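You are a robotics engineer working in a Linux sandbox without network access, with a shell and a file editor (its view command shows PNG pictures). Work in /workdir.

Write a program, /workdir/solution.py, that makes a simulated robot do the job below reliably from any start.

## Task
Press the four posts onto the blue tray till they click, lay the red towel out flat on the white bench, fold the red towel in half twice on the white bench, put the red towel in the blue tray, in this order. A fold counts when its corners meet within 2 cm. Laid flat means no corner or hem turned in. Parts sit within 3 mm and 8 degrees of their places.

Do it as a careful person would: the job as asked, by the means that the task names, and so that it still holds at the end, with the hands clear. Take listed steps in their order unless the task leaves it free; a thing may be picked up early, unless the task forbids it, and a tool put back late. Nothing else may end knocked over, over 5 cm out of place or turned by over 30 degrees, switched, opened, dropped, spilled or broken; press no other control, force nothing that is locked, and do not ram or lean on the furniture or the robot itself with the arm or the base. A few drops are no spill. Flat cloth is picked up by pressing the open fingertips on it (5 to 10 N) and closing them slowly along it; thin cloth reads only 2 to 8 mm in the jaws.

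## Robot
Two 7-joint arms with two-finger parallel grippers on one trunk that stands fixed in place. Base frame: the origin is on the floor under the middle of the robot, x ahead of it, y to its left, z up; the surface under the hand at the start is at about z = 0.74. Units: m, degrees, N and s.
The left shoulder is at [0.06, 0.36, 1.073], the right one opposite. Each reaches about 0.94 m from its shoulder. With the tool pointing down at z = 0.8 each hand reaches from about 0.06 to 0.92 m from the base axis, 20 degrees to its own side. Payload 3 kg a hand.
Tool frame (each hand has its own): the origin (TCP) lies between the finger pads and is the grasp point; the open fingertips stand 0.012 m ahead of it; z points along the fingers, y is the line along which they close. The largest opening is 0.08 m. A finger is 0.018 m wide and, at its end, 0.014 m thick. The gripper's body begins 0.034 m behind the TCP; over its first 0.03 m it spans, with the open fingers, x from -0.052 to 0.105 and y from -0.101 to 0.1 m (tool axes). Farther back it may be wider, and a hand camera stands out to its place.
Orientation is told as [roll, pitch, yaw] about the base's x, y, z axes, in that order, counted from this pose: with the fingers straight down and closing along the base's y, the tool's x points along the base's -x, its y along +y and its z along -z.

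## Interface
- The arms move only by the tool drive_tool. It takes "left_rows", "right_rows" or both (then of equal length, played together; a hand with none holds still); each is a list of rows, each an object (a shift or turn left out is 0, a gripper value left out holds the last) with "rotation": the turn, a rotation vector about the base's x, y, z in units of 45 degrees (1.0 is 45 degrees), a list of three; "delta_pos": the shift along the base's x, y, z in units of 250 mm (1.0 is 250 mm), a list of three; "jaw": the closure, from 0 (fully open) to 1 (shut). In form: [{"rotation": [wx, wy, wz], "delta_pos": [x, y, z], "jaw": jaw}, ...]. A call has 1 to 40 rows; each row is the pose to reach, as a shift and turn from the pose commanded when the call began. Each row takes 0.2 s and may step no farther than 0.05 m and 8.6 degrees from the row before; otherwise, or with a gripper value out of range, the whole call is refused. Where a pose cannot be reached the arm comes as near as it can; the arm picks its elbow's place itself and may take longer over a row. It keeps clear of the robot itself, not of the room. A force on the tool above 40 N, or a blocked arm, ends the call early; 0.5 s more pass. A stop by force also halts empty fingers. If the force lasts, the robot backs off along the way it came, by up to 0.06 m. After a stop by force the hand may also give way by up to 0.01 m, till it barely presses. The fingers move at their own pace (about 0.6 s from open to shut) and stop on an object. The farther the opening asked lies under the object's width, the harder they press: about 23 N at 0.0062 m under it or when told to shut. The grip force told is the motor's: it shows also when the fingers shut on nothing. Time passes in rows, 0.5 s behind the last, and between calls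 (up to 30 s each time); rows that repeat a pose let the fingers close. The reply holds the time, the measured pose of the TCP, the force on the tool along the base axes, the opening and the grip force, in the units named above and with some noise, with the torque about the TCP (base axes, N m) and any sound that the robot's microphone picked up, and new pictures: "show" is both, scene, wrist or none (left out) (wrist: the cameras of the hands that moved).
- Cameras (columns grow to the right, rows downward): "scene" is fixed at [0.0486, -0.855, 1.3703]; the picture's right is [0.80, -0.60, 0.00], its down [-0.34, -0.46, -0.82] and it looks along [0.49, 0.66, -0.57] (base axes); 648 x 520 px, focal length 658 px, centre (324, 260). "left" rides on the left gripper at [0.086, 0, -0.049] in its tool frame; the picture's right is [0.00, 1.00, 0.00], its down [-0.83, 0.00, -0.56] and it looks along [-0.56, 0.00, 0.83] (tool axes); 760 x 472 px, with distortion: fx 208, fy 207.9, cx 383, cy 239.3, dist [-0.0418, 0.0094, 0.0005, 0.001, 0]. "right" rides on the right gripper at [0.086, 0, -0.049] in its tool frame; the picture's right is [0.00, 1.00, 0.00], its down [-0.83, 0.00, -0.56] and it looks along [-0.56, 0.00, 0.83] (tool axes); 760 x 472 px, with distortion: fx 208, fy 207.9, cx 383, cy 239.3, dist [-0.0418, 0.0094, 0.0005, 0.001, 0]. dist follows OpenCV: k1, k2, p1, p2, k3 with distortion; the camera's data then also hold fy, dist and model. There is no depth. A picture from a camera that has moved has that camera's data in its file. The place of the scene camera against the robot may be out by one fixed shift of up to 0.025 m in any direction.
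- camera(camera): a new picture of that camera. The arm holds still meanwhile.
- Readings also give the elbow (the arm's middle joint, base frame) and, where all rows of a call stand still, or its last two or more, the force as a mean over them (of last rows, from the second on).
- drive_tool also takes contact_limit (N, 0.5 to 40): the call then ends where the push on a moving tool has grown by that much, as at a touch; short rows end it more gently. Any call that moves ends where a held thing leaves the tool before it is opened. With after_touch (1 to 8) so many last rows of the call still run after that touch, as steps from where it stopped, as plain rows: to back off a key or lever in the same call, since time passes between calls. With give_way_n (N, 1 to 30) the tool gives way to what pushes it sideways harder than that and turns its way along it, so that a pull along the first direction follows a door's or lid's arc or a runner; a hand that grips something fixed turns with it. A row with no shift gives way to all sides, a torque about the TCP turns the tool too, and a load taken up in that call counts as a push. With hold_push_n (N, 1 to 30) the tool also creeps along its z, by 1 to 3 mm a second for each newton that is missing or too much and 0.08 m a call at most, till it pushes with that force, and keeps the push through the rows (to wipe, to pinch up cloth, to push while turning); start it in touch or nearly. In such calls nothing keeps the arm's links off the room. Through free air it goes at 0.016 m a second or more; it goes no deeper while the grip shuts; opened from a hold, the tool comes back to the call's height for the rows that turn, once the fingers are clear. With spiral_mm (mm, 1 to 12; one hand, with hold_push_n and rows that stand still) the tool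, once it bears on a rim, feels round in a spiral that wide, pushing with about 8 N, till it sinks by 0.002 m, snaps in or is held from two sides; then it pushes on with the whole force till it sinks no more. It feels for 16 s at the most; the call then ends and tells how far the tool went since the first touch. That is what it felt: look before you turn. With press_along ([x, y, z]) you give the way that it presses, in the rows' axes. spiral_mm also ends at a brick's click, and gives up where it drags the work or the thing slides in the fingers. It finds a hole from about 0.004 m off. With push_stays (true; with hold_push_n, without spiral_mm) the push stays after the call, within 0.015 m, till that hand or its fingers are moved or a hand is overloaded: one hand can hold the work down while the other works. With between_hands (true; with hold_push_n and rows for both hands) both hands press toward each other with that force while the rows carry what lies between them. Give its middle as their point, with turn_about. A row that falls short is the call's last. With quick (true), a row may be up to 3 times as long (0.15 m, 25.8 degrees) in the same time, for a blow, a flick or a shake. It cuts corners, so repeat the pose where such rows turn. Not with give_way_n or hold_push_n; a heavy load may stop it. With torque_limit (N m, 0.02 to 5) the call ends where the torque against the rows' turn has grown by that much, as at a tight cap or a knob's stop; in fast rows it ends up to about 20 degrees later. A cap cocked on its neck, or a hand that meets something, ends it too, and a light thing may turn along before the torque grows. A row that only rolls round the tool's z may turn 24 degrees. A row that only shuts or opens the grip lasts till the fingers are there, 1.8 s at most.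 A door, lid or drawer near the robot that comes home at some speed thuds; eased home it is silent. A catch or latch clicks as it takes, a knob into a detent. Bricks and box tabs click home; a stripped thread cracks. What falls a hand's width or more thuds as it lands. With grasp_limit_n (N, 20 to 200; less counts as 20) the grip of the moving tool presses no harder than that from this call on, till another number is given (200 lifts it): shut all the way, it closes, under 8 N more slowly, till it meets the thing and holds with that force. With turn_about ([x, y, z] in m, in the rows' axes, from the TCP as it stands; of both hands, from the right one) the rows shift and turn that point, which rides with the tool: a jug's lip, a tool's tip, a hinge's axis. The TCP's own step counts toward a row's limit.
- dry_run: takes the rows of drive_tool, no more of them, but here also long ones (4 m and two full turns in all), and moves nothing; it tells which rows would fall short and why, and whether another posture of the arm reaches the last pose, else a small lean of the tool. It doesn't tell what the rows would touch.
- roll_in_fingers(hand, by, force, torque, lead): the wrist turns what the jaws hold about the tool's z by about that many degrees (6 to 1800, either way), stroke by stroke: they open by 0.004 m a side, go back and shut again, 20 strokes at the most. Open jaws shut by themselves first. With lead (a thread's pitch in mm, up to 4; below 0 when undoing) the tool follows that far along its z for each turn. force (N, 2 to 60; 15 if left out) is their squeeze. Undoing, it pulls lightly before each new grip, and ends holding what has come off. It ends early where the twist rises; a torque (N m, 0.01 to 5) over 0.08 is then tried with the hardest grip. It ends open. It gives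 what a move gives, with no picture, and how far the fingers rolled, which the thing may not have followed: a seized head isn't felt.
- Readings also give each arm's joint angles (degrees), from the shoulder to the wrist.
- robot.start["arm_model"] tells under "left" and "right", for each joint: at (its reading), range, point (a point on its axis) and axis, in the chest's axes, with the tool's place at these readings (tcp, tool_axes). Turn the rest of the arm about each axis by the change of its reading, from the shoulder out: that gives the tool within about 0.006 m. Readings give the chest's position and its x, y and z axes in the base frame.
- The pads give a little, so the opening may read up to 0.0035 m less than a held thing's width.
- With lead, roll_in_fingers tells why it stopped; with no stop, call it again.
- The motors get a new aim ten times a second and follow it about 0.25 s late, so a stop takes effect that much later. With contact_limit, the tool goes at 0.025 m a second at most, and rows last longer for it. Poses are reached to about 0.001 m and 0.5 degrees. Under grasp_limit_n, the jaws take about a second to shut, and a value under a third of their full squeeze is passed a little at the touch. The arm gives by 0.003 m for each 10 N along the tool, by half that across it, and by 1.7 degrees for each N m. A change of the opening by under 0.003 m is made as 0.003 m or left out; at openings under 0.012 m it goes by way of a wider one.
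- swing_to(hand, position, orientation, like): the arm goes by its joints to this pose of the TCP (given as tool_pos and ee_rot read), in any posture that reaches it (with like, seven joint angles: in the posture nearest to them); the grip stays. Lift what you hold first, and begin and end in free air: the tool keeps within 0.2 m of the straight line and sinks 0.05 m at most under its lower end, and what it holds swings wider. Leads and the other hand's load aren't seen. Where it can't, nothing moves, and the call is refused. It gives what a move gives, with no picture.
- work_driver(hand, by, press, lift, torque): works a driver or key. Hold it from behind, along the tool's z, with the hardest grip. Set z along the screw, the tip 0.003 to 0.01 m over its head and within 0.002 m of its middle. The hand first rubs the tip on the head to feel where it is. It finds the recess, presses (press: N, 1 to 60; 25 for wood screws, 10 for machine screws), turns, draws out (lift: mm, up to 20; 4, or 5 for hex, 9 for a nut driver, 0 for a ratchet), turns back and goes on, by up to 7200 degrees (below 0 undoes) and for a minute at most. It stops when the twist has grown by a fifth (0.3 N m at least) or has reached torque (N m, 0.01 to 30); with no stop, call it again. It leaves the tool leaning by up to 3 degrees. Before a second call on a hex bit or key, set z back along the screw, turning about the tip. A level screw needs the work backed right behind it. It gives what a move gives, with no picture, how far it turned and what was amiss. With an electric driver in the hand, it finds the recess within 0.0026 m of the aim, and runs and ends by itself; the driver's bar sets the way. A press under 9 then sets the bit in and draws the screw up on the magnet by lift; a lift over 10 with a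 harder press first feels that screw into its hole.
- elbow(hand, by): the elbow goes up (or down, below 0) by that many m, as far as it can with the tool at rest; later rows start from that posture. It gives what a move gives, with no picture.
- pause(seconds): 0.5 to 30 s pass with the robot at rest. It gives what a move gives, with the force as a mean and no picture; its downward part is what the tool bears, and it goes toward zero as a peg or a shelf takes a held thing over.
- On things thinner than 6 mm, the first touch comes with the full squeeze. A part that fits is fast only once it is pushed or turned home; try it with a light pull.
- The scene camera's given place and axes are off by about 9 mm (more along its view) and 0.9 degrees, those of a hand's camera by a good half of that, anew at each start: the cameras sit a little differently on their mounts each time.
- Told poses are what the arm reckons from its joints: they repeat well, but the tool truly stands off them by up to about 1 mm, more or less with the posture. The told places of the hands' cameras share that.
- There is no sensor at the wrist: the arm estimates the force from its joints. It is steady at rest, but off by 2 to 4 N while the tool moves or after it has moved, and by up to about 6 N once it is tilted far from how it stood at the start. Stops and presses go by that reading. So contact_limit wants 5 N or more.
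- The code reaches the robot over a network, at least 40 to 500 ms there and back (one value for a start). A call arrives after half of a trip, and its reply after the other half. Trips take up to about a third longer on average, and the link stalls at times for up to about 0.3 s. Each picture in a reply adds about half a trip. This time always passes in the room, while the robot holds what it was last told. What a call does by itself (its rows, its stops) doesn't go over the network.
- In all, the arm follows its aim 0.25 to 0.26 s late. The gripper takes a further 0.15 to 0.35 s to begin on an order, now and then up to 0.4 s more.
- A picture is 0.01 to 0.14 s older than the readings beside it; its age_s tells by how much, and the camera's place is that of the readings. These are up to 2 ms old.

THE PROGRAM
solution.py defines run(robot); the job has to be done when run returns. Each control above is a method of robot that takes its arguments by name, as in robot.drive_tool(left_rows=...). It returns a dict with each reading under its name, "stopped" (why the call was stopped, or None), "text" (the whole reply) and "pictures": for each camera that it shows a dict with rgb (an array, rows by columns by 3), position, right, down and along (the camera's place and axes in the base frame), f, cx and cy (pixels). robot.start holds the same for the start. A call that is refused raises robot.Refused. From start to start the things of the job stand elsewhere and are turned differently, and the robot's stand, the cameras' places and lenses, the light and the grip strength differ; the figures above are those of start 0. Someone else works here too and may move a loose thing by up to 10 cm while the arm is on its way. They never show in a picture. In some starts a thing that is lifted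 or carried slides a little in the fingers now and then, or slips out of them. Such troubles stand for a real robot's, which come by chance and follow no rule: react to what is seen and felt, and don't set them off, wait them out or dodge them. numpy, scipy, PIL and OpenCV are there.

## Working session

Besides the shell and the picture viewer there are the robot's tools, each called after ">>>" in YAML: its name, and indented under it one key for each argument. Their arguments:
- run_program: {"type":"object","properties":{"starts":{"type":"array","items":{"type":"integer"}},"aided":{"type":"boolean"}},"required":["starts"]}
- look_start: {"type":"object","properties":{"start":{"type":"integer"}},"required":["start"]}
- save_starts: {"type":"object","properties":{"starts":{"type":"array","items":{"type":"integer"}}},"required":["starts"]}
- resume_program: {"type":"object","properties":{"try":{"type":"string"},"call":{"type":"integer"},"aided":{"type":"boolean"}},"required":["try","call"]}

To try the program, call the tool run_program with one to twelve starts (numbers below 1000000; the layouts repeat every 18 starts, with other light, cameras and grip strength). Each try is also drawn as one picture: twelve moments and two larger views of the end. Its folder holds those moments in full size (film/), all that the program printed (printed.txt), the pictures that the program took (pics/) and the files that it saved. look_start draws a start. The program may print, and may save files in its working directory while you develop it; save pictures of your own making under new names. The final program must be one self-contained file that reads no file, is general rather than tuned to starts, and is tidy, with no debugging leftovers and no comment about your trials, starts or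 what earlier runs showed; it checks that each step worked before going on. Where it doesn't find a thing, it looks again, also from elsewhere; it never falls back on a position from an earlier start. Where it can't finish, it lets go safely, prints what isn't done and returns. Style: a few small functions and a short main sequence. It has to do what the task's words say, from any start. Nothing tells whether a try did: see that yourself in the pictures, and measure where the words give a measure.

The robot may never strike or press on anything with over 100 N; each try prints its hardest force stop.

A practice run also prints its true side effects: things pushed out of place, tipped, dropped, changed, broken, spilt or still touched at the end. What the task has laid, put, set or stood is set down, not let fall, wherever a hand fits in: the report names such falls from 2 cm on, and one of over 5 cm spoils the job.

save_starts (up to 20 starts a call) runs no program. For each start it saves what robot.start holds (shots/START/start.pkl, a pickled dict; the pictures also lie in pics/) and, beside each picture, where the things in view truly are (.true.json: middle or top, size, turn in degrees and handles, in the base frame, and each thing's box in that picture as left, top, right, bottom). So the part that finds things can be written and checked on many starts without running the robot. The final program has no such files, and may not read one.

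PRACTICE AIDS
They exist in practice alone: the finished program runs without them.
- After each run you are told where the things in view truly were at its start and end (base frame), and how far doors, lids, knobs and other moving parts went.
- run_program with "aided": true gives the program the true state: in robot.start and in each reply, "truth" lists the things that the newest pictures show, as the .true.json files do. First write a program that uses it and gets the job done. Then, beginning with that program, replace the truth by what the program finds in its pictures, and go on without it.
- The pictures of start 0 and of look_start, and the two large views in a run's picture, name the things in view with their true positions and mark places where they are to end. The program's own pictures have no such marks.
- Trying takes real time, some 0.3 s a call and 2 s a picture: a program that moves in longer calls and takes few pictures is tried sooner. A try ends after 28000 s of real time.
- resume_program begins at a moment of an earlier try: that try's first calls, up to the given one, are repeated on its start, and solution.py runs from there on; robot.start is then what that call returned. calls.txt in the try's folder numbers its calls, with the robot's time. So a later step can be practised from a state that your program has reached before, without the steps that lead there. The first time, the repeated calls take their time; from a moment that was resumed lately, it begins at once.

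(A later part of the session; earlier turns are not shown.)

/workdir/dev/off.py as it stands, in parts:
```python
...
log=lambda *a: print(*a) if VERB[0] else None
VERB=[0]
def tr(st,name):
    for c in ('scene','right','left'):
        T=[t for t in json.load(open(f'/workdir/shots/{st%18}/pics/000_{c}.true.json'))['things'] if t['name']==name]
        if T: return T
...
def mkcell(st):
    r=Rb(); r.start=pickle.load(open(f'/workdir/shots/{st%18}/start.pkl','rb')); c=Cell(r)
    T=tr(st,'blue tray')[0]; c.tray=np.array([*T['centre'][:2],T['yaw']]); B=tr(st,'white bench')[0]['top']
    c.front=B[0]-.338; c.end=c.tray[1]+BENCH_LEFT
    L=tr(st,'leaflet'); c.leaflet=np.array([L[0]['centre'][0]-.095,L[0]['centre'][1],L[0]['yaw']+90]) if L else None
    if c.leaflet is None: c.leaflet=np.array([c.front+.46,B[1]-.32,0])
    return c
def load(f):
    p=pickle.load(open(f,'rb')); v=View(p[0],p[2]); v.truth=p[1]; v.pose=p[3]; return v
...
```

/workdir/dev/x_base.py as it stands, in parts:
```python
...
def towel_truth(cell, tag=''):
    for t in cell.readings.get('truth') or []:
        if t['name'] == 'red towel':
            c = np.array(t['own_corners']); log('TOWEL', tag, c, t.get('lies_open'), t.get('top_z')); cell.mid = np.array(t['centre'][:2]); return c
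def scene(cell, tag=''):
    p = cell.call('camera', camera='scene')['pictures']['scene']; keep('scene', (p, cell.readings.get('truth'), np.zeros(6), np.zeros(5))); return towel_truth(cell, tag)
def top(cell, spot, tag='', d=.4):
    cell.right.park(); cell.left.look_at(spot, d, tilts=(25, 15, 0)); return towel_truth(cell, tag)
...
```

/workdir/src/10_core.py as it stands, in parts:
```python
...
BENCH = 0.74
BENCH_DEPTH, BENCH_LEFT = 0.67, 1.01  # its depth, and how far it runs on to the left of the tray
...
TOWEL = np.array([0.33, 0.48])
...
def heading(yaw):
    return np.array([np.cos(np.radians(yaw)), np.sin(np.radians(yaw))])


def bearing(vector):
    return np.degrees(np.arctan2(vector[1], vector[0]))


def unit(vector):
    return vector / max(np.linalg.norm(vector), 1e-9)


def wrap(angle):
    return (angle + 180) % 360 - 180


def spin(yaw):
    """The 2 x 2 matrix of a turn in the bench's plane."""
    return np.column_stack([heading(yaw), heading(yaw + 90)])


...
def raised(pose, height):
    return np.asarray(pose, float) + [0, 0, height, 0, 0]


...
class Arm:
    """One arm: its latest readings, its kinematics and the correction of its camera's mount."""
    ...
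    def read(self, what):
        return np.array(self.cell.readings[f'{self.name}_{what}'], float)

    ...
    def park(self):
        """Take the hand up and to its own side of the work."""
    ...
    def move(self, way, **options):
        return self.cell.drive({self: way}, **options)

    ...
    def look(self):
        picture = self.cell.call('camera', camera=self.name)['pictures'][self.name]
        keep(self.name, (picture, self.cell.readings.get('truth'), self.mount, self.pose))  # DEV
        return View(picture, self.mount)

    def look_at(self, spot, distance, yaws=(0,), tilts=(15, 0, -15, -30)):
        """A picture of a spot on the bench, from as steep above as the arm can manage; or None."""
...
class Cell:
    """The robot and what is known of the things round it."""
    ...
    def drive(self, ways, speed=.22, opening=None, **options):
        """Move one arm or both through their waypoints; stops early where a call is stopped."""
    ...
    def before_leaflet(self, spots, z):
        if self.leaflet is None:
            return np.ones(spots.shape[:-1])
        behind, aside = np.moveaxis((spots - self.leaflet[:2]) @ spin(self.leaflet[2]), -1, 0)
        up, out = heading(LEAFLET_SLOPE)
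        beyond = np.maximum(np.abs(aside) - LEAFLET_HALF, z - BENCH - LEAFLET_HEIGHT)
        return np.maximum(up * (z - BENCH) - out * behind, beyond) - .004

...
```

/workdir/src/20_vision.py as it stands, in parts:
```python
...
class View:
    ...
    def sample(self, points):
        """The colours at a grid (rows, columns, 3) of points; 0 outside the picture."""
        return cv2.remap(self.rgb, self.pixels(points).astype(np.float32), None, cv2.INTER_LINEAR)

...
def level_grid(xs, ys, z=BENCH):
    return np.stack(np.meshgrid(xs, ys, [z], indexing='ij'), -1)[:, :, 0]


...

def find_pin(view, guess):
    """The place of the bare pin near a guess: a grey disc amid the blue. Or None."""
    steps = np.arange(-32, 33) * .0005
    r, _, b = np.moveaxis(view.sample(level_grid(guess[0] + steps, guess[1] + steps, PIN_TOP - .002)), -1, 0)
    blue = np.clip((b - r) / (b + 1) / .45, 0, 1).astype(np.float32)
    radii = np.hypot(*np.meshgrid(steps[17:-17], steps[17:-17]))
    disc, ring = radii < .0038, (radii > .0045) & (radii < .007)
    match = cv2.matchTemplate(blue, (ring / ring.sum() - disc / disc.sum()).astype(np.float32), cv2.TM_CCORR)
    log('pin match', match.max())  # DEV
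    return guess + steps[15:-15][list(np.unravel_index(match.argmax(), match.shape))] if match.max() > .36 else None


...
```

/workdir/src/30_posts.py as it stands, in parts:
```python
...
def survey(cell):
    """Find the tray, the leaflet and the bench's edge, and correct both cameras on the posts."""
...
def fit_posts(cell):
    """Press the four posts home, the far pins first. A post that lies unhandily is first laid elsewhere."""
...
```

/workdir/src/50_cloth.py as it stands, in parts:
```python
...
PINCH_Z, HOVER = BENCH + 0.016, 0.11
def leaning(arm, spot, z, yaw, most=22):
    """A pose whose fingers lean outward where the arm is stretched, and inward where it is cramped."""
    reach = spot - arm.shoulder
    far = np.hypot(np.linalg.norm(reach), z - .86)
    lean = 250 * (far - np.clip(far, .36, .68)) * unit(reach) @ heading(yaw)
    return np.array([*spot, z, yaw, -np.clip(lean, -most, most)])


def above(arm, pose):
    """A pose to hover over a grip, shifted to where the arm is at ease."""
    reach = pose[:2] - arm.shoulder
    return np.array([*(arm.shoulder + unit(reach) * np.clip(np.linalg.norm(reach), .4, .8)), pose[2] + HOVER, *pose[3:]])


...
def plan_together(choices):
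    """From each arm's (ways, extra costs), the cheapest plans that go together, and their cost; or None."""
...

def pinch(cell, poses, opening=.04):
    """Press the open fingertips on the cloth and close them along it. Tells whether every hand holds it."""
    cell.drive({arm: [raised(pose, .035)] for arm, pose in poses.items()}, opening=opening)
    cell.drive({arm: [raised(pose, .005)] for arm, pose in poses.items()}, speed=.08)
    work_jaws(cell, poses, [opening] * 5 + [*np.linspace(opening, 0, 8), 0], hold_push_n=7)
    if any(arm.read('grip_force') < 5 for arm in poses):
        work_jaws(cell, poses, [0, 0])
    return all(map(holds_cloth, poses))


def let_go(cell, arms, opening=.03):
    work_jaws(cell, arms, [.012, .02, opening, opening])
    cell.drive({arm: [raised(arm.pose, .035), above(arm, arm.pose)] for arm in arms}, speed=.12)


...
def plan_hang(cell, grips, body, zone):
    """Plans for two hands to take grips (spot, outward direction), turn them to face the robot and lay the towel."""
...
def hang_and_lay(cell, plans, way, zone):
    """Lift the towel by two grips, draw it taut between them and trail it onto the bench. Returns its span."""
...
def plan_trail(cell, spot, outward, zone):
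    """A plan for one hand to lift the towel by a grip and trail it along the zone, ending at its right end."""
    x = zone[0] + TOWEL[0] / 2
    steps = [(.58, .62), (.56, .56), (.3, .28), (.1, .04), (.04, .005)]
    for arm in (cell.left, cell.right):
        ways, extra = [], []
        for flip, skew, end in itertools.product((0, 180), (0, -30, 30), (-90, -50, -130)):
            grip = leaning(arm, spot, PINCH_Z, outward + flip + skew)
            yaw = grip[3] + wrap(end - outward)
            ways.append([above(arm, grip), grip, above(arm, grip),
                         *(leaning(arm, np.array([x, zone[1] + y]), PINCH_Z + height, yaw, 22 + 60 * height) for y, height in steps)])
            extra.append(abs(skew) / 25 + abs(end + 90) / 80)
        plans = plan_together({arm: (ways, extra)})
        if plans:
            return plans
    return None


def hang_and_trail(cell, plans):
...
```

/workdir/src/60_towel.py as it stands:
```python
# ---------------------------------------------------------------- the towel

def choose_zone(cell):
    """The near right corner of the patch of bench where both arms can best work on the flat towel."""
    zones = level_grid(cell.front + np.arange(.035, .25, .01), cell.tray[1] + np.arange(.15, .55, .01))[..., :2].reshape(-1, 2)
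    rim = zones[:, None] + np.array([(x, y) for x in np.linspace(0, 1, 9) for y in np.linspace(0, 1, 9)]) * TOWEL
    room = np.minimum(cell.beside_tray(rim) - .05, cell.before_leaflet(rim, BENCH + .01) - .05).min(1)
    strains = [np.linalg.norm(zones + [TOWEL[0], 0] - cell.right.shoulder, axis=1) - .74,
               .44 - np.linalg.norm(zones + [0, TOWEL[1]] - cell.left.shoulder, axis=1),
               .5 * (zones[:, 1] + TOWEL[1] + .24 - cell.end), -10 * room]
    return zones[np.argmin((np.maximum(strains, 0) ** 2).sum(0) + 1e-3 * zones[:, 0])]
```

```bash
cd /workdir && python3 - <<'E'
s=open('/workdir/src/20_vision.py').read()
s=s.replace('''def find_pin(view, guess):''','''def find_end(cell, view):
    """The y of the bench's left edge, by the wall: the sharpest step into shade there."""
    ys = cell.tray[1] + BENCH_LEFT + np.arange(-.04, .2, .002)
    shade = np.log(view.sample(level_grid(cell.front + np.arange(.03, .45, .004), ys))[..., 1] + 5)
    steps = np.median(np.where(shade[:, 6:] > np.log(6), shade[:, :-6] - shade[:, 6:], 0), axis=0)
    log('end', ys[3 + steps.argmax()], steps.max())  # DEV
    return ys[3 + steps.argmax()] if steps.max() > .12 else cell.end


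def find_pin(view, guess):''')
open('/workdir/src/20_vision.py','w').write(s)
s=open('/workdir/src/60_towel.py').read()
s=s.replace("cell.before_leaflet(rim, BENCH + .01) - .05)","cell.before_leaflet(rim + [.07, 0], BENCH + .01) - .03)")
open('/workdir/src/60_towel.py','w').write(s)
s=open('/workdir/src/50_cloth.py').read()
s=s.replace("steps = [(.58, .62), (.56, .56), (.3, .28), (.1, .04), (.04, .005)]","steps = [(.53, .6), (.51, .55), (.28, .28), (.07, .04), (.01, .005)]")
open('/workdir/src/50_cloth.py','w').write(s)
E
cat > dev/x_fold.py <<'E'
def corner_grip(c, k, mid=None):
    out = -unit(unit(c[(k + 1) % 4, :2] - c[k, :2]) + unit(c[k - 1, :2] - c[k, :2])) if mid is None else unit(c[k, :2] - mid)
    return c[k, :2] - .02 * out, bearing(out)
def relay(cell, c, pairs, zone):
    for i, j in pairs:
        plans, way = plan_hang(cell, [corner_grip(c, i), corner_grip(c, j)], cell.mid, zone)
        log('pair', i, j, way, plans and [p[0] for p in plans.values()])
        if plans: break
    cell.left.park(); cell.right.park()
    hang_and_lay(cell, plans, way, zone); let_go(cell, plans)
    return top(cell, zone + TOWEL / 2, 'laid')
def order(c):
    """near right, far right, far left, near left"""
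    k = np.argsort(c[:, 1]); r = sorted(k[:2], key=lambda i: c[i, 0]); l = sorted(k[2:], key=lambda i: -c[i, 0])
    return c[[*r, *l], :2]
def arc(a, b, height, z1):
    ts = np.linspace(0, np.pi, 9)[1:]
    return [a + (b - a) * (1 - np.cos(t)) / 2 + [0, 0, height * np.sin(t), 0, 0] for t in ts]
def fold_one(cell, c, kind, end_tilt=45, height=.12, z1=.008, opening=.036, over=0):
    q = order(c); choices = {}
    for arm, far, near, other in ((cell.right, q[1], q[0], q[2]), (cell.left, q[2], q[3], q[1])):
        u, v = unit(near - far), unit(other - far)
        du, dv = {'A': (.016, .016), 'B': (.008, opening / 2 + .006), 'C': (opening / 2 + .006, .008)}[kind]
        out = {'A': bearing(-u - v), 'B': bearing(-u), 'C': bearing(-v)}[kind]
        ways, extra = [], []
        for flip, tilt in itertools.product((0, 180), np.arange(end_tilt, -1, -15) if kind == 'B' else (0,)):
            a = leaning(arm, far + du * u + dv * v, PINCH_Z, out + flip)
            b = leaning(arm, near - (du - over) * u + dv * v, PINCH_Z + z1, out + flip + (wrap(bearing(u - v) - out) if kind == 'A' else 0))
            if kind == 'B': b[4] = -tilt * np.cos(np.radians(flip))
            ways.append([above(arm, a), a, *arc(a, b, height, z1), above(arm, b)]); extra.append((end_tilt - tilt) / 8 if kind == 'B' else 0)
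        choices[arm] = ways, extra
    plans = plan_together(choices)
    cell.left.park(); cell.right.park(); hover(plans)
    ok = pinch(cell, {a: p[2][1] for a, p in plans.items()}, opening)
    log('FOLD1', kind, ok, [p[2][-2] for p in plans.values()])
    cell.drive({a: p[2][2:-1] for a, p in plans.items()}, speed=.12); scene(cell, 'fold 1 held')
    let_go(cell, plans)
    c = top(cell, q.mean(0) - [.08, 0], 'fold 1', .3); gaps(c)
    return c, q
def gaps(c):
    d = lambda i, j: round(float(np.linalg.norm((c[i] - c[j])[:2])) * 1000)
    log('GAPS', {f'{i}{j}': d(i, j) for i, j in itertools.combinations(range(4), 2) if d(i, j) < 120}, 'z', c[:, 2])
def fold_two(cell, c, kind='B', tilts=(15, 50), opening=.05, inset=.012, height=.17, z1=.012, across=.08, push=7):
    q = order(c); left, right = q[2:].mean(0), q[:2].mean(0); u = unit(right - left); v = spin(90) @ u
    arm = cell.left; ways, extra = [], []
    for flip, ease in itertools.product((0, 180), (1, .66, .33, 0)):
        yaw = bearing(-u if kind == 'B' else v) + flip; s = np.cos(np.radians(flip)) * ease * (kind == 'B')
        a = np.array([*(left + inset * u + across * v), PINCH_Z + .001, yaw, tilts[0] * s]); b = np.array([*(right - inset * u + across * v), PINCH_Z + z1, yaw, -tilts[1] * s])
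        ways.append([above(arm, a), a, *arc(a, b, height, z1), above(arm, b)]); extra.append(3 * (1 - ease))
    plans = plan_together({arm: (ways, extra)}); hover(plans); way = plans[arm][2]
    ok = pinch(cell, {arm: way[1]}, opening, push)
    log('FOLD2', kind, ok, way[1], way[-2])
    arm.move(way[2:-1], speed=.12); scene(cell, 'fold 2 held')
    let_go(cell, plans)
    c = top(cell, right - .12 * u + .08 * v, 'fold 2', .25); gaps(c)
    return c, right, u, v
def carry(cell, c, u, v, opening=.06, inset=.02, across=.06, push=7):
    arm = cell.right; spot = c[:, :2].mean(0) - inset * u + across * v; ways = []
    for flip, end in itertools.product((0, 180), (90, -90)):
        a = leaning(arm, spot, PINCH_Z + .004, bearing(u) + flip); d = heading(cell.tray[2] + end); yaw = a[3] + wrap(bearing(d) - bearing(u))
        side = spin(90) @ d * (across - .08)
        ways.append([above(arm, a), a, raised(a, .05), leaning(arm, spot - .05 * u, 1.06, a[3], 45),
                     *(leaning(arm, cell.tray[:2] + side + s * d, PINCH_Z + .005 + h, yaw, 10 + 100 * h) for s, h in ((-.13, .3), (-.13, .24), (-.02, .12), (.08, .025), (.1, .008)))])
    plans = plan_together({arm: (ways, 0)}); cell.left.park(); hover(plans); way = plans[arm][2]
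    ok = pinch(cell, {arm: way[1]}, opening, push); log('CARRY', ok)
    arm.move(way[2:5], speed=.15); gaps(scene(cell, 'carried')); arm.move(way[5:], speed=.12); let_go(cell, plans)
    arm.look_at(cell.tray[:2], .3, tilts=(25, 15, 0)); gaps(towel_truth(cell, 'in tray'))
E
sed -i 's/def pinch(cell, poses, opening=.04):/def pinch(cell, poses, opening=.04, push=7):/; s/hold_push_n=7)/hold_push_n=push)/' src/50_cloth.py
cat > dev/x2.py <<'E'
def experiment(robot):
    import os
    st = int(os.getcwd().split('start')[-1])
    cell = Cell(robot); survey(cell); fit_posts(cell); cell.heap, cell.loose = None, []
    cell.right.park(); cell.left.park(); cell.end = find_end(cell, cell.left.look()); c = towel_truth(cell)
    zone = choose_zone(cell); log('ZONE', zone, cell.end)
    c = top(cell, cell.mid, d=.28)
    plans = plan_trail(cell, *corner_grip(c, 3, cell.mid), zone)
    hang_and_trail(cell, plans); let_go(cell, plans)
    c = top(cell, zone + TOWEL / 2, 'kite')
    c = relay(cell, c, [(3, 1)], zone)
    c = relay(cell, c, [(3, 0), (2, 1)], zone)
    c = top(cell, zone + TOWEL / 2, 'near', .27)
    k = [1, 2, 4, 7, 11, 17].index(st)
    c, q = fold_one(cell, c, 'BCABCA'[k])
    c, right, u, v = fold_two(cell, c, **[{}, {'kind': 'C', 'inset': .03, 'opening': .044}, {'inset': .025, 'opening': .06}][k % 3])
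    carry(cell, c, u, v)
E
cat dev/x_base.py dev/x_fold.py dev/x2.py > /tmp/m.py; ./build.sh /tmp/m.py
cat > /tmp/a.py <<'E'
exec(open('/workdir/dev/off.py').read()); exec(open('/workdir/dev/x_fold.py').read())
f=lambda p: p and [round(float(q[0]),1) for q in p.values()]
class Stop(Exception): pass
def hover(p): print('    ',f(p),p and [q[2][-2].round(2)[3:] for q in p.values()],end=''); raise Stop
Arm.park=lambda s:None
for st in [1, 2, 4, 7, 11, 17,0,13]:
    cell=mkcell(st); cell.fitted=[0,1,2,3]; cell.end=tr(st,'white bench')[0]['top'][1]+.615; zone=choose_zone(cell); T=tr(st,'red towel')[0]; c=np.array(T['own_corners']); mid=np.array(T['centre'][:2])
    p=plan_trail(cell,*corner_grip(c,3,mid),zone); o=[st,zone.round(2),'end %.2f'%cell.end,'trail',f(p)]
    x=zone[0]+.165
    plans,way=plan_hang(cell,[(np.array([x,zone[1]+.01]),-90),(np.array([x,zone[1]+.52]),90)],np.array([x+.01,.3]),zone); o+=['diag',way,f(plans)]
    print(*o)
    c=np.c_[zone+np.array([(0,0),(1,0),(1,1),(0,1)])*TOWEL,[.74]*4]
    for k in 'ABC':
        try: fold_one(cell,c,k)
        except Stop: pass
    print(); c[1:3,0]=c[0,0]+.001
    for k in 'BC':
        try: fold_two(cell,c,k)
        except Stop: pass
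    c[2:,1]=c[0,1]
    try: carry(cell,c,np.array([0,-1.]),np.array([1.,0]))
    except (Stop,TypeError): pass
    print()
for f in glob.glob('/workdir/runs/009_start9/p00[47]*'): VERB[0]=1; find_end(mkcell(9),load(f))
E
python3 /tmp/a.py
```

```text
1069 solution.py
1 [0.4  0.06] end 0.79 trail [0.5] diag -1.0 [1.4, 1.3]
     [0.5, 1.1] [array([45.,  0.]), array([315.,   0.])]     [0.0, 2.7] [array([180.,  45.]), array([  0., -30.])]     [0.0, 0.9] [array([90.,  0.]), array([90.,  0.])]
     [1.0] [array([270.,  50.])]     [0.5] [array([-0.,  0.])]     [0.1] [array([178.,  -0.])]
2 [0.29 0.24] end 1.08 trail [1.2] diag -1.0 [1.7, 0.2]
     None None     [5.3, 2.7] [array([180.,  15.]), array([  0., -30.])]     [0.6, 0.2] [array([90.,  0.]), array([90.,  0.])]
     None None     None None     [0.1] [array([ 1., -0.])]
4 [0.35 0.14] end 0.83 trail [0.5] diag -1.0 [1.2, 0.8]
     [0.8, 1.0] [array([45.,  0.]), array([135.,   0.])]     [0.0, 3.1] [array([180.,  45.]), array([  0., -30.])]     [0.0, 1.0] [array([90.,  0.]), array([90.,  0.])]
     [1.9] [array([270.,  50.])]     [2.1] [array([-0.,  0.])]     [0.1] [array([87., -0.])]
7 [ 0.49 -0.06] end 0.79 trail [0.6] diag 1.0 [1.3, 0.1]
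     [0.9, 0.1] [array([45.,  0.]), array([315.,   0.])]     [0.2, 2.8] [array([180.,  45.]), array([  0., -30.])]     [1.4, 0.0] [array([90.,  0.]), array([270.,   0.])]
     [2.0] [array([270. ,  16.5])]     None None     None None
11 [ 0.44 -0.08] end 0.79 trail [0.6] diag -1.0 [3.3, 1.9]
     [0.0, 1.0] [array([45.,  0.]), array([315.,   0.])]     [0.6, 3.4] [array([180.,  45.]), array([  0., -30.])]     [0.4, 0.9] [array([90.,  0.]), array([90.,  0.])]
     [2.2] [array([270. ,  16.5])]     [0.5] [array([180.,   0.])]     [0.1] [array([92., -0.])]
17 [0.43 0.01] end 0.73 trail [0.5] diag -1.0 [1.6, 1.5]
     [0.4, 1.0] [array([45.,  0.]), array([315.,   0.])]     [0.0, 2.5] [array([180.,  45.]), array([  0., -30.])]     None None
     [0.1] [array([270.,  50.])]     [0.1] [array([-0.,  0.])]     [0.7] [array([-9., -0.])]
0 [ 0.46 -0.07] end 0.64 trail [0.5] diag -1.0 [2.8, 3.2]
     None None     None None     None None
     [0.2] [array([270.,  50.])]     [0.0] [array([-0.,  0.])]     [1.1] [array([ 9., -0.])]
13 [0.4  0.06] end 0.73 trail [1.5] diag -1.0 [1.4, 1.8]
     None None     [0.3, 2.7] [array([180.,  45.]), array([  0., -30.])]     None None
     [0.5] [array([270.,  50.])]     [0.5] [array([-0.,  0.])]     [1.0] [array([-24.,  -0.])]
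end 0.6360000000000001 0.6475086
end 0.6380000000000001 0.625298
```

>>> run_program:
  starts: [1,2,4,7,11,17]
  aided: true

```text
start 1: the program ran to its end; ended at 340 s after 169 calls; force stops 1, the hardest at 40 N; side effects: none; picture: runs/010_start1/film.png
truly, at the start (base frame, m): blue tray middle [0.63, -0.227, 0.755], turned 88.0 degrees; yellow post middle [0.491, 0.0, 0.75], turned -133.0 degrees; yellow post middle [0.749, 0.073, 0.75], turned 139.0 degrees; yellow post middle [0.622, 0.064, 0.75], turned -41.0 degrees; yellow post middle [0.4, -0.058, 0.75], turned 81.0 degrees; red towel middle [0.621, 0.287, 0.761], its own corners [[0.538, 0.173, 0.741], [0.605, 0.211, 0.742], [0.756, 0.262, 0.741], [0.588, 0.446, 0.741]], 24% lying open; white bench top [0.693, 0.17, 0.74], turned 90.0 degrees; towel tray top [0.63, -0.227, 0.745], turned 88.0 degrees; leaflet middle [0.914, -0.182, 0.873], turned -89.0 degrees
truly, at the end (base frame, m): blue tray middle [0.631, -0.226, 0.755], turned 88.0 degrees; yellow post middle [0.782, -0.344, 0.784], turned -139.0 degrees; yellow post middle [0.474, -0.336, 0.784], turned 48.0 degrees; yellow post middle [0.48, -0.108, 0.784], turned 119.0 degrees; yellow post middle [0.788, -0.116, 0.784], turned 138.0 degrees; red towel middle [0.511, 0.29, 0.746], its own corners [[0.396, 0.497, 0.761], [0.371, 0.498, 0.744], [0.472, 0.006, 0.741], [0.754, 0.203, 0.741]], 59% lying open; white bench top [0.693, 0.17, 0.74], turned 90.0 degrees; towel tray top [0.631, -0.226, 0.745], turned 88.0 degrees
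FAILED

start 2: the program ran to its end; ended at 345 s after 170 calls; force stops 0; side effects: none; picture: runs/010_start2/film.png
truly, at the start (base frame, m): blue tray middle [0.485, 0.024, 0.755], turned 91.0 degrees; yellow post middle [0.635, 0.401, 0.75], turned -165.0 degrees; yellow post middle [0.315, 0.223, 0.75], turned 173.0 degrees; yellow post middle [0.574, 0.25, 0.75], turned 171.0 degrees; yellow post middle [0.493, 0.204, 0.75], turned -68.0 degrees; red towel middle [0.571, 0.514, 0.759], its own corners [[0.45, 0.432, 0.741], [0.533, 0.49, 0.743], [0.587, 0.521, 0.778], [0.54, 0.683, 0.743]], 25% lying open; white bench top [0.593, 0.47, 0.74], turned 90.0 degrees; towel tray top [0.485, 0.024, 0.745], turned 91.0 degrees; leaflet middle [0.804, 0.18, 0.873], turned -97.0 degrees
truly, at the end (base frame, m): blue tray middle [0.487, 0.026, 0.755], turned 91.0 degrees; yellow post middle [0.335, -0.091, 0.784], turned 4.0 degrees; yellow post middle [0.331, 0.137, 0.784], turned -151.0 degrees; yellow post middle [0.643, -0.085, 0.784], turned -88.0 degrees; yellow post middle [0.639, 0.143, 0.784], turned 169.0 degrees; red towel middle [0.357, 0.517, 0.744], its own corners [[0.332, 0.773, 0.751], [0.36, 0.77, 0.745], [0.353, 0.269, 0.748], [0.3, 0.284, 0.757]], 42% lying open; white bench top [0.593, 0.47, 0.74], turned 90.0 degrees; towel tray top [0.487, 0.026, 0.745], turned 91.0 degrees; red flush cap middle [0.395, -0.32, 0.748], turned -90.0 degrees; blue jet middle [0.465, -0.33, 0.749], turned -90.0 degrees; blue jet middle [0.525, -0.33, 0.749], turned -90.0 degrees
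FAILED

start 4: the program ran to its end; ended at 143 s after 127 calls; force stops 0; side effects: tray post is still touched; picture: runs/010_start4/film.png
truly, at the start (base frame, m): blue tray middle [0.602, -0.193, 0.755], turned 177.0 degrees; yellow post middle [0.418, -0.226, 0.75], turned -15.0 degrees; yellow post middle [0.594, 0.144, 0.75], turned 41.0 degrees; yellow post middle [0.37, -0.047, 0.75], turned -108.0 degrees; yellow post middle [0.403, -0.162, 0.75], turned -67.0 degrees; red towel middle [0.597, 0.276, 0.759], its own corners [[0.472, 0.2, 0.741], [0.563, 0.257, 0.741], [0.611, 0.254, 0.785], [0.595, 0.44, 0.741]], 24% lying open; white bench top [0.643, 0.22, 0.74], turned 90.0 degrees; towel tray top [0.602, -0.193, 0.745], turned 177.0 degrees; leaflet middle [0.873, -0.108, 0.873], turned -91.0 degrees
truly, at the end (base frame, m): blue tray middle [0.604, -0.192, 0.755], turned 177.0 degrees; yellow post middle [0.725, -0.043, 0.784], turned 129.0 degrees; yellow post middle [0.594, 0.144, 0.75], turned 41.0 degrees; yellow post middle [0.371, -0.048, 0.902], turned -159.0 degrees; yellow post middle [0.71, -0.351, 0.784], turned 118.0 degrees; red towel middle [0.597, 0.276, 0.759], its own corners [[0.472, 0.2, 0.741], [0.563, 0.257, 0.741], [0.611, 0.254, 0.785], [0.595, 0.44, 0.741]], 24% lying open; white bench top [0.643, 0.22, 0.74], turned 90.0 degrees; towel tray top [0.604, -0.192, 0.745], turned 177.0 degrees
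FAILED

start 7: the program ran to its end; ended at 161 s after 89 calls; force stops 1, the hardest at 40 N; side effects: none; picture: runs/010_start7/film.png
truly, at the start (base frame, m): blue tray middle [0.714, -0.243, 0.755], turned -88.0 degrees; yellow post middle [0.682, -0.047, 0.75], turned -106.0 degrees; yellow post middle [0.745, 0.084, 0.75], turned -158.0 degrees; yellow post middle [0.592, -0.014, 0.75], turned 162.0 degrees; yellow post middle [0.584, -0.075, 0.75], turned -32.0 degrees; red towel middle [0.757, 0.221, 0.762], its own corners [[0.61, 0.165, 0.741], [0.713, 0.2, 0.741], [0.78, 0.204, 0.788], [0.797, 0.387, 0.741]], 25% lying open; white bench top [0.793, 0.17, 0.74], turned 90.0 degrees; towel tray top [0.714, -0.243, 0.745], turned -88.0 degrees
truly, at the end (base frame, m): blue tray middle [0.717, -0.242, 0.755], turned -87.0 degrees; yellow post middle [0.876, -0.349, 0.784], turned 131.0 degrees; yellow post middle [0.558, -0.135, 0.784], turned 161.0 degrees; yellow post middle [0.865, -0.121, 0.784], turned -119.0 degrees; yellow post middle [0.657, -0.094, 0.751], turned -104.0 degrees; red towel middle [0.757, 0.221, 0.762], its own corners [[0.61, 0.165, 0.741], [0.713, 0.2, 0.741], [0.78, 0.204, 0.788], [0.797, 0.387, 0.741]], 25% lying open; white bench top [0.793, 0.17, 0.74], turned 90.0 degrees; towel tray top [0.717, -0.242, 0.745], turned -87.0 degrees
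FAILED

start 11: the program ran to its end; ended at 302 s after 147 calls; force stops 0; side effects: none; picture: runs/010_start11/film.png
truly, at the start (base frame, m): blue tray middle [0.684, -0.304, 0.755], turned -178.0 degrees; yellow post middle [0.562, -0.041, 0.75], turned 43.0 degrees; yellow post middle [0.7, -0.023, 0.75], turned 26.0 degrees; yellow post middle [0.745, 0.115, 0.75], turned 156.0 degrees; yellow post middle [0.492, -0.173, 0.75], turned -40.0 degrees; red towel middle [0.721, 0.25, 0.76], its own corners [[0.612, 0.171, 0.741], [0.696, 0.238, 0.741], [0.738, 0.243, 0.783], [0.706, 0.369, 0.742]], 22% lying open; white bench top [0.743, 0.17, 0.74], turned 90.0 degrees; towel tray top [0.684, -0.304, 0.745], turned -178.0 degrees
truly, at the end (base frame, m): blue tray middle [0.685, -0.302, 0.755], turned -178.0 degrees; yellow post middle [0.804, -0.452, 0.784], turned 123.0 degrees; yellow post middle [0.576, -0.46, 0.784], turned -41.0 degrees; yellow post middle [0.565, -0.152, 0.784], turned -79.0 degrees; yellow post middle [0.793, -0.144, 0.784], turned 139.0 degrees; red towel middle [0.591, 0.49, 0.755], its own corners [[0.431, 0.511, 0.754], [0.546, 0.56, 0.744], [0.756, 0.492, 0.751], [0.787, 0.39, 0.742]], 22% lying open; white bench top [0.743, 0.17, 0.74], turned 90.0 degrees; towel tray top [0.685, -0.302, 0.745], turned -178.0 degrees; red flush cap middle [0.545, -0.62, 0.748], turned -90.0 degrees
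FAILED

start 17: the program ran to its end; ended at 159 s after 137 calls; force stops 0; side effects: tray post is still touched; picture: runs/010_start17/film.png
truly, at the start (base frame, m): blue tray middle [0.525, -0.329, 0.755], turned -99.0 degrees; yellow post middle [0.552, -0.054, 0.75], turned 24.0 degrees; yellow post middle [0.387, 0.091, 0.75], turned -174.0 degrees; yellow post middle [0.415, -0.041, 0.75], turned -151.0 degrees; yellow post middle [0.512, -0.117, 0.75], turned 5.0 degrees; red towel middle [0.622, 0.195, 0.76], its own corners [[0.515, 0.097, 0.741], [0.583, 0.152, 0.741], [0.638, 0.227, 0.779], [0.589, 0.356, 0.741]], 24% lying open; white bench top [0.643, 0.12, 0.74], turned 90.0 degrees; towel tray top [0.525, -0.329, 0.745], turned -99.0 degrees; leaflet middle [0.877, -0.241, 0.873], turned -89.0 degrees; blue jet middle [0.575, -0.68, 0.749], turned -90.0 degrees
truly, at the end (base frame, m): blue tray middle [0.527, -0.329, 0.755], turned -99.0 degrees; yellow post middle [0.552, -0.054, 0.75], turned 24.0 degrees; yellow post middle [0.661, -0.465, 0.784], turned -80.0 degrees; yellow post middle [0.415, -0.042, 0.901], turned 122.0 degrees; yellow post middle [0.696, -0.24, 0.784], turned 100.0 degrees; red towel middle [0.622, 0.195, 0.76], its own corners [[0.515, 0.097, 0.741], [0.583, 0.152, 0.741], [0.638, 0.227, 0.779], [0.589, 0.356, 0.741]], 24% lying open; white bench top [0.643, 0.12, 0.74], turned 90.0 degrees; towel tray top [0.527, -0.329, 0.745], turned -99.0 degrees
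FAILED
```

```bash
cd /workdir; for s in 4 17; do echo == $s; tail -42 runs/010_start$s/log.txt | cut -c1-170 | grep -v '\^\^' | head -42; done
```

```text
== 4
 252 REFUSED it found no way there; nothing moved
 253 REFUSED it found no way there; nothing moved
 254 REFUSED it found no way there; nothing moved
 256 REFUSED it found no way there; nothing moved
 256 plan right 180 113 44 44 0.0 q [36.0, 13.0, 5.0, 126.0, 4.0, 68.0, -171.0]
 256 plan right 60 40 40 40 1.2621 q [23.0, 13.0, 19.0, 126.0, 1.0, 68.0, -168.0]
 257 REFUSED it found no way there; nothing moved
 258 REFUSED it found no way there; nothing moved
 259 REFUSED it found no way there; nothing moved
 260 REFUSED it found no way there; nothing moved
 260 plan right 180 112 26 26 0.0 q [31.0, 7.0, 3.0, 135.0, 16.0, 62.0, -157.0]
 260 plan right 60 44 40 40 1.1977 q [18.0, 7.0, 16.0, 135.0, 15.0, 62.0, -156.0]
 262 REFUSED it found no way there; nothing moved
 263 REFUSED it found no way there; nothing moved
 264 REFUSED it found no way there; nothing moved
 266 REFUSED it found no way there; nothing moved
 266 plan right 180 122 89 89 0.0 q [63.0, 21.0, -3.0, 122.0, 48.0, 19.0, -73.0]
 266 plan right 60 56 56 56 0.8368 q [55.0, 21.0, 6.0, 123.0, 42.0, 17.0, -69.0]
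 267 REFUSED it found no way there; nothing moved
 268 REFUSED it found no way there; nothing moved
 270 REFUSED it found no way there; nothing moved
 271 REFUSED it found no way there; nothing moved
 271 plan right 180 96 48 48 0.0 q [72.0, 36.0, -8.0, 99.0, -27.0, 26.0, 59.0]
 271 plan right 60 44 28 28 0.3794 q [51.0, 37.0, 17.0, 97.0, -49.0, 33.0, 71.0]
 272 REFUSED it found no way there; nothing moved
 273 REFUSED it found no way there; nothing moved
 274 REFUSED it found no way there; nothing moved
 275 REFUSED it found no way there; nothing moved
 275 Traceback (most recent call last):
  File "solution.py", line 984, in run
    try: experiment(robot)
  File "solution.py", line 1056, in experiment
    cell = Cell(robot); survey(cell); fit_posts(cell); cell.heap, cell.loose = None, []
  File "solution.py", line 786, in fit_posts
    cell.loose.append(lay_post_down(cell, arm, way[0, 4], way[0, 3] - post[2]))
  File "solution.py", line 685, in lay_post_down
    raise Unfinished('there is no room to lay a post down')
<run_path>.Unfinished: there is no room to lay a post down

== 17
 277 plan right 180 118 70 70 0.0 q [35.0, 6.0, 1.0, 139.0, 44.0, 41.0, -119.0]
 277 plan right 60 50 45 44 0.4093 q [46.0, 6.0, -10.0, 139.0, 45.0, 41.0, -120.0]
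 279 REFUSED it found no way there; nothing moved
 280 REFUSED it found no way there; nothing moved
 280 REFUSED it found no way there; nothing moved
 281 REFUSED it found no way there; nothing moved
 281 plan right 180 123 76 76 0.0 q [63.0, 14.0, -12.0, 135.0, 57.0, 8.0, -64.0]
 281 plan right 60 60 60 52 0.3433 q [62.0, 15.0, -17.0, 130.0, 58.0, 27.0, -95.0]
 283 REFUSED it found no way there; nothing moved
 284 REFUSED it found no way there; nothing moved
 284 REFUSED it found no way there; nothing moved
 285 REFUSED it found no way there; nothing moved
 285 plan right 180 124 99 99 0.0 q [61.0, 19.0, -2.0, 125.0, 50.0, 18.0, -75.0]
 286 plan right 60 56 56 54 0.3523 q [74.0, 20.0, -14.0, 124.0, 56.0, 21.0, -79.0]
 287 REFUSED it found no way there; nothing moved
 288 REFUSED it found no way there; nothing moved
 289 REFUSED it found no way there; nothing moved
 290 REFUSED it found no way there; nothing moved
 290 plan right 180 122 73 73 0.0597 q [8.0, 42.0, 22.0, 81.0, -15.0, 87.0, -177.0]
 290 plan right 60 40 40 2 0.8545 q [44.0, 43.0, -31.0, 83.0, 27.0, 87.0, -173.0]
 292 REFUSED it found no way there; nothing moved
 293 REFUSED it found no way there; nothing moved
 293 plan right 180 113 51 51 0.0 q [29.0, 9.0, 2.0, 134.0, 29.0, 55.0, -139.0]
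 293 plan right 60 42 41 41 0.4826 q [41.0, 9.0, -10.0, 133.0, 30.0, 56.0, -140.0]
 294 REFUSED it found no way there; nothing moved
 295 REFUSED it found no way there; nothing moved
 296 REFUSED it found no way there; nothing moved
 298 REFUSED it found no way there; nothing moved
 298 Traceback (most recent call last):
  File "solution.py", line 984, in run
    try: experiment(robot)
  File "solution.py", line 1056, in experiment
    cell = Cell(robot); survey(cell); fit_posts(cell); cell.heap, cell.loose = None, []
  File "solution.py", line 786, in fit_posts
    cell.loose.append(lay_post_down(cell, arm, way[0, 4], way[0, 3] - post[2]))
  File "solution.py", line 685, in lay_post_down
    raise Unfinished('there is no room to lay a post down')
<run_path>.Unfinished: there is no room to lay a post down
```

```bash
cd /workdir && for s in 7 1; do echo == $s; grep -n -B14 -A12 "40 N\|force on" runs/010_start$s/log.txt | cut -c1-190 | head -40; done; tail -8 runs/010_start7/log.txt | cut -c1-150
```

```text
== 7
97- 176   t 108.9 right [0.8701, -0.3443, 0.7952, 130.1, 62.9] F [0.9, -0.7, 0.0] w 0.0196 26.5 q [19.0, 66.0, -17.0, 69.0, -75.0, 41.0, -56.0]
98- 181   t 111.1 right [0.8707, -0.3442, 0.7895, 129.8, 63.6] F [-4.5, -2.8, 22.1] w 0.0196 26.8 q [19.0, 67.0, -18.0, 68.0, -75.0, 41.0, -56.0]
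99- 181       ['heard: snap']
100- 185   t 113.6 right [0.8709, -0.3443, 0.7895, 129.6, 63.6] F [1.8, -0.5, -0.6] w 0.0338 0.1 q [19.0, 67.0, -18.0, 68.0, -75.0, 41.0, -56.0]
101- 188   t 115.8 right [0.8383, -0.3111, 0.9175, 130.0, 62.6] F [2.3, -1.8, 0.6] w 0.0338 0.1 q [24.0, 46.0, -17.0, 86.0, -74.0, 44.0, -60.0]
102- 188 plan right 15 12 0 0 inf q [17.0, 44.0, 2.0, 76.0, 13.0, 83.0, -149.0]
103- 188 plan right 15 13 13 13 0.0 q [42.0, 47.0, -11.0, 82.0, 9.0, 24.0, 3.0]
104- 188 plan right 15 13 13 11 0.3922 q [27.0, 47.0, 7.0, 82.0, -17.0, 25.0, 18.0]
105- 192   t 118.8 right [0.7393, 0.0787, 0.9071, 26.3, -27.0] F [-0.6, -0.6, 0.4] w 0.0338 0.1 q [27.0, 47.0, 7.0, 82.0, -17.0, 25.0, 18.0]
106- 194   t 120.2 right [0.7402, 0.0788, 0.8257, 26.4, -27.0] F [-1.1, -0.9, 0.2] w 0.0417 0.0 q [29.0, 56.0, 5.0, 79.0, -18.0, 19.0, 19.0]
107- 196 kept 17 right
108- 196 there True (np.float32(0.00056672096), np.float64(-0.08491490480040807))
109- 197   t 121.8 right [0.741, 0.0785, 0.7869, 25.9, -27.1] F [-1.6, -1.1, 2.4] w 0.0417 0.1 q [29.0, 61.0, 4.0, 76.0, -18.0, 17.0, 20.0]
110- 201   t 124.1 right [0.7387, 0.0776, 0.754, 25.9, -27.0] F [-0.9, 0.5, 0.4] w 0.0417 0.1 q [30.0, 65.0, 3.0, 74.0, -18.0, 15.0, 21.0]
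111: 201       ['stops so far: 1, the hardest at 40 N', 'stopped in row 1 (right hand): the force on the tool passed its limit at 40 N (the readings are from after the stop); the commanded p
112- 203   t 125.2 right [0.7387, 0.0777, 0.754, 25.9, -27.0] F [-1.7, 0.2, 0.8] w 0.0417 0.1 q [30.0, 65.0, 3.0, 74.0, -18.0, 15.0, 21.0]
113: 203       ['stops so far: 1, the hardest at 40 N']
114- 206   t 127.4 right [0.7399, 0.0783, 0.9067, 26.4, -26.9] F [-1.7, 0.1, 1.0] w 0.0417 0.1 q [28.0, 47.0, 6.0, 82.0, -16.0, 25.0, 17.0]
115: 206       ['stops so far: 1, the hardest at 40 N']
116- 206 plan right 180 71 71 56 2.0664 q [26.0, 39.0, 9.0, 88.0, -10.0, 38.0, 9.0]
117- 208   t 128.8 right [0.6958, 0.0524, 0.925, 30.1, -15.4] F [0.3, 1.1, 1.8] w 0.0417 0.1 q [26.0, 39.0, 9.0, 88.0, -10.0, 38.0, 9.0]
118: 208       ['stops so far: 1, the hardest at 40 N']
119- 210 kept 18 right
120- 210 plan right 180 108 108 102 1.1492 q [34.0, 31.0, -6.0, 82.0, 3.0, 68.0, -2.0]
121- 213   t 131.2 right [0.6759, -0.0138, 1.0254, 30.0, -0.3] F [-1.0, 0.7, 0.0] w 0.0417 0.1 q [33.0, 30.0, -4.0, 82.0, 2.0, 67.0, -2.0]
122: 213       ['stops so far: 1, the hardest at 40 N']
123- 215 kept 19 right
124- 215 posts [[0.7438, 0.0824, 21.7026], [0.6575, -0.0962, 164.4673]]
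125- 215 plan right 15 12 0 0 inf q [17.0, 44.0, 3.0, 76.0, 13.0, 83.0, -149.0]
126- 215 plan right 15 13 13 13 0.0 q [45.0, 48.0, -14.0, 82.0, 8.0, 25.0, 10.0]
127- 215 plan right 15 13 13 13 0.1932 q [18.0, 49.0, 19.0, 80.0, -36.0, 29.0, 34.0]
128- 218   t 133.9 right [0.738, 0.08, 0.9063, 21.9, -27.1] F [-0.5, 0.6, 0.9] w 0.0417 0.1 q [19.0, 49.0, 18.0, 80.0, -35.0, 29.0, 33.0]
129: 218       ['stops so far: 1, the hardest at 40 N']
130- 220   t 135.2 right [0.7379, 0.0796, 0.8262, 21.3, -26.9] F [-1.5, 0.2, -0.9] w 0.0417 0.1 q [22.0, 57.0, 13.0, 77.0, -36.0, 23.0, 36.0]
131: 220       ['stops so far: 1, the hardest at 40 N']
132- 222 kept 20 right
133- 222 there True (np.float32(0.00066143274), np.float64(-0.07697781878992416))
134- 224   t 137.0 right [0.7377, 0.0804, 0.785, 21.9, -26.8] F [-0.1, -1.0, -0.3] w 0.0417 0.1 q [23.0, 62.0, 12.0, 74.0, -37.0, 21.0, 37.0]
135: 224       ['stops so far: 1, the hardest at 40 N']
136- 233   t 139.0 right [0.7376, 0.0802, 0.7561, 21.8, -27.2] F [0.3, -0.5, 0.9] w 0.0417 0.0 q [24.0, 66.0, 10.0, 72.0, -37.0, 19.0, 37.0]
== 1
177- 411 pair 3 1 -1.0 [np.float64(1.9478432083821726), np.float64(1.5057369775091511)]
178- 411 plan left 15 14 14 14 0.2797 q [-11.0, -19.0, -7.0, 139.0, -7.0, 74.0, -15.0]
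179- 415   t 195.1 left [0.4196, 0.4956, 1.0499, 0.0, 15.0] F [2.1, -0.6, 0.2] w 0.0295 0.0 q [-12.0, -19.0, -6.0, 140.0, -7.0, 74.0, -15.0]
180- 419   t 197.8 right [0.5854, 0.1469, 0.8659, 78.6, -11.9] F [-0.5, -0.8, -0.1] w 0.0338 0.0 q [40.0, 42.0, 3.0, 91.0, 8.0, 38.0, -42.0]
181- 421   t 200.2 left [0.5094, 0.5655, 0.8658, 76.2, 0.1] F [0.7, 0.1, -0.4] w 0.0295 0.0 q [-39.0, 12.0, 14.0, 138.0, -6.0, 30.0, 56.0]
182- 424   t 201.8 left [0.5094, 0.5665, 0.7912, 76.3, -0.1] F [-2.2, 0.2, -1.7] w 0.0396 0.2 q [-36.0, 23.0, 10.0, 137.0, -11.0, 20.0, 60.0]
183- 424   t 201.8 right [0.5859, 0.1472, 0.791, 78.6, -12.0] F [-0.7, -0.2, -0.4] w 0.04 0.0 q [40.0, 50.0, 4.0, 89.0, 8.0, 32.0, -43.0]
184- 427   t 202.9 left [0.5093, 0.5654, 0.7609, 76.7, 0.1] F [0.2, 0.7, -1.6] w 0.0396 0.0 q [-34.0, 28.0, 8.0, 136.0, -12.0, 16.0, 61.0]
185- 427   t 202.9 right [0.5862, 0.1471, 0.7612, 78.1, -11.5] F [-0.2, -0.2, 0.0] w 0.04 0.0 q [40.0, 54.0, 4.0, 87.0, 7.0, 30.0, -42.0]
186- 454   t 208.1 left [0.5108, 0.5656, 0.7536, 76.8, -0.2] F [1.2, 0.7, 5.9] w 0.0018 37.6 q [-33.0, 30.0, 7.0, 135.0, -13.0, 16.0, 62.0]
187- 454   t 208.1 right [0.5867, 0.1493, 0.7568, 78.3, -12.0] F [-1.2, 1.1, 7.9] w 0.0036 36.7 q [40.0, 54.0, 4.0, 87.0, 7.0, 29.0, -42.0]
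188- 467   t 210.1 left [0.5584, 0.4965, 0.9959, 65.7, 0.2] F [1.3, 0.0, -0.9] w 0.0018 36.8 q [-32.0, 0.0, 17.0, 130.0, 0.0, 50.0, 50.0]
189- 467   t 210.1 right [0.5582, 0.0807, 0.9949, 68.2, 0.2] F [0.7, 1.1, -0.4] w 0.0036 36.9 q [42.0, 24.0, -1.0, 96.0, 1.0, 60.0, -27.0]
190- 492   t 215.8 left [0.5585, 0.6102, 0.9959, 65.3, 0.5] F [-1.3, -5.3, -1.2] w 0.0018 36.9 q [-37.0, 7.0, 10.0, 122.0, -1.0, 52.0, 39.0]
191: 492       ["stopped in row 25 (left hand): the force on the tool changed by as much as was asked; the commanded pose now lies on the row's line, as far along as the tool got"]
192- 492 span 0.5176
193- 507   t 218.1 left [0.8251, 0.6023, 1.1171, 66.4, -27.0] F [-0.4, -4.9, -1.2] w 0.0018 36.8 q [-16.0, 40.0, 5.0, 59.0, -27.0, 66.0, 61.0]
194- 507   t 218.1 right [0.8244, 0.0854, 1.1142, 68.3, -47.5] F [-0.4, 4.6, -1.2] w 0.0036 36.8 q [20.0, 54.0, 14.0, 45.0, 27.0, 48.0, -56.0]
195- 509 kept 24 scene
196- 509 TOWEL hung [[0.828, 0.394, 0.889], [0.826, 0.604, 1.125], [0.825, 0.136, 0.981], [0.84, 0.07, 1.045]] 0.18 1.132
197- 547   t 223.1 left [0.4149, 0.6029, 0.7584, 65.9, -0.4] F [0.8, -4.1, 1.8] w 0.0018 37.0 q [-43.0, 23.0, 5.0, 148.0, -15.0, 9.0, 43.0]
198- 547   t 223.1 right [0.4171, 0.0835, 0.7619, 68.1, -0.3] F [0.3, 4.5, 1.9] w 0.0036 36.8 q [54.0, 35.0, -3.0, 121.0, 4.0, 24.0, -19.0]
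199- 565   t 225.6 left [0.4145, 0.6028, 0.7584, 65.8, -0.2] F [0.3, 0.4, -0.4] w 0.0299 0.0 q [-43.0, 23.0, 6.0, 148.0, -15.0, 9.0, 42.0]
200- 565   t 225.6 right [0.4173, 0.0833, 0.762, 68.1, -0.1] F [-0.9, -0.1, 1.5] w 0.0302 0.0 q [54.0, 35.0, -3.0, 121.0, 4.0, 24.0, -19.0]
201- 573   t 227.4 left [0.4139, 0.604, 0.8679, 66.3, -0.2] F [1.5, 0.3, -0.4] w 0.0299 0.1 q [-48.0, 3.0, 14.0, 151.0, -2.0, 26.0, 33.0]
202- 573   t 227.4 right [0.4163, 0.0827, 0.8706, 68.1, -0.2] F [-0.4, 0.1, -0.6] w 0.0302 0.1 q [54.0, 20.0, -3.0, 124.0, 2.0, 36.0, -18.0]
203- 573 plan right 15 14 14 14 0.2065 q [15.0, -21.0, -3.0, 141.0, 2.0, 74.0, 12.0]
--
211- 584 pair 3 0 1.0 [np.float64(0.0), np.float64(1.2025306894589498)]
212- 584 plan left 15 14 14 14 0.2782 q [-11.0, -19.0, -7.0, 139.0, -7.0, 74.0, -15.0]
213- 588   t 235.2 left [0.4195, 0.4957, 1.0503, 0.0, 15.0] F [1.2, 1.6, -1.9] w 0.0299 0.1 q [-12.0, -19.0, -6.0, 139.0, -7.0, 74.0, -15.0]
214- 590   t 237.4 right [0.4475, 0.0656, 0.8658, 44.2, 0.1] F [-1.0, -1.0, 0.3] w 0.0302 0.2 q [56.0, 22.0, -8.0, 122.0, 5.0, 36.0, 0.0]
215- 594   t 239.6 left [0.6513, 0.4117, 0.866, 14.2, -0.1] F [1.2, -0.5, -2.1] w 0.0299 0.0 q [3.0, 25.0, -8.0, 118.0, 5.0, 38.0, 6.0]
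216- 596   t 241.1 left [0.6497, 0.4124, 0.7907, 14.3, 0.0] F [1.3, 2.0, -2.8] w 0.04 0.1 q [2.0, 34.0, -6.0, 117.0, 7.0, 30.0, 4.0]
217- 596   t 241.1 right [0.4468, 0.0646, 0.7913, 44.0, -0.2] F [-0.6, -0.8, -0.9] w 0.04 0.1 q [54.0, 32.0, -6.0, 121.0, 6.0, 28.0, -1.0]
218- 601   t 242.2 left [0.6513, 0.4121, 0.7617, 14.3, 0.0] F [1.5, 2.2, -2.2] w 0.04 0.1 q [1.0, 38.0, -6.0, 115.0, 8.0, 27.0, 4.0]
219- 601   t 242.2 right [0.4479, 0.0647, 0.7604, 43.9, 0.0] F [-0.7, -0.5, 0.0] w 0.04 0.0 q [53.0, 36.0, -5.0, 120.0, 7.0, 25.0, -1.0]
220- 700   t 257.4 left [0.6519, 0.4124, 0.7536, 14.4, 0.0] F [1.6, 1.3, 7.2] w 0.0022 36.9 q [1.0, 39.0, -6.0, 115.0, 8.0, 27.0, 4.0]
221- 700   t 257.4 right [0.4481, 0.0655, 0.7549, 43.9, -0.2] F [-1.2, -0.5, 7.0] w 0.005 5.4 q [52.0, 37.0, -4.0, 119.0, 7.0, 24.0, -1.0]
222- 720   t 260.2 left [0.5591, 0.4729, 0.9952, 44.6, 0.4] F [-0.1, -0.1, -1.9] w 0.0022 36.8 q [2.0, -1.0, -15.0, 131.0, 0.0, 50.0, 32.0]
                                      ~~~~~~~~~^^^^^^
  File "solution.py", line 780, in fit_posts
    arm, post, way, for_fitting = reach_for_post(cell)
                                  ~~~~~~~~~~~~~~^^^^^^
  File "solution.py", line 754, in reach_for_post
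    raise Unfinished(f'{4 - len(cell.fitted)} of the posts could not be found or reached')
<run_path>.Unfinished: 1 of the posts could not be found or reached
```

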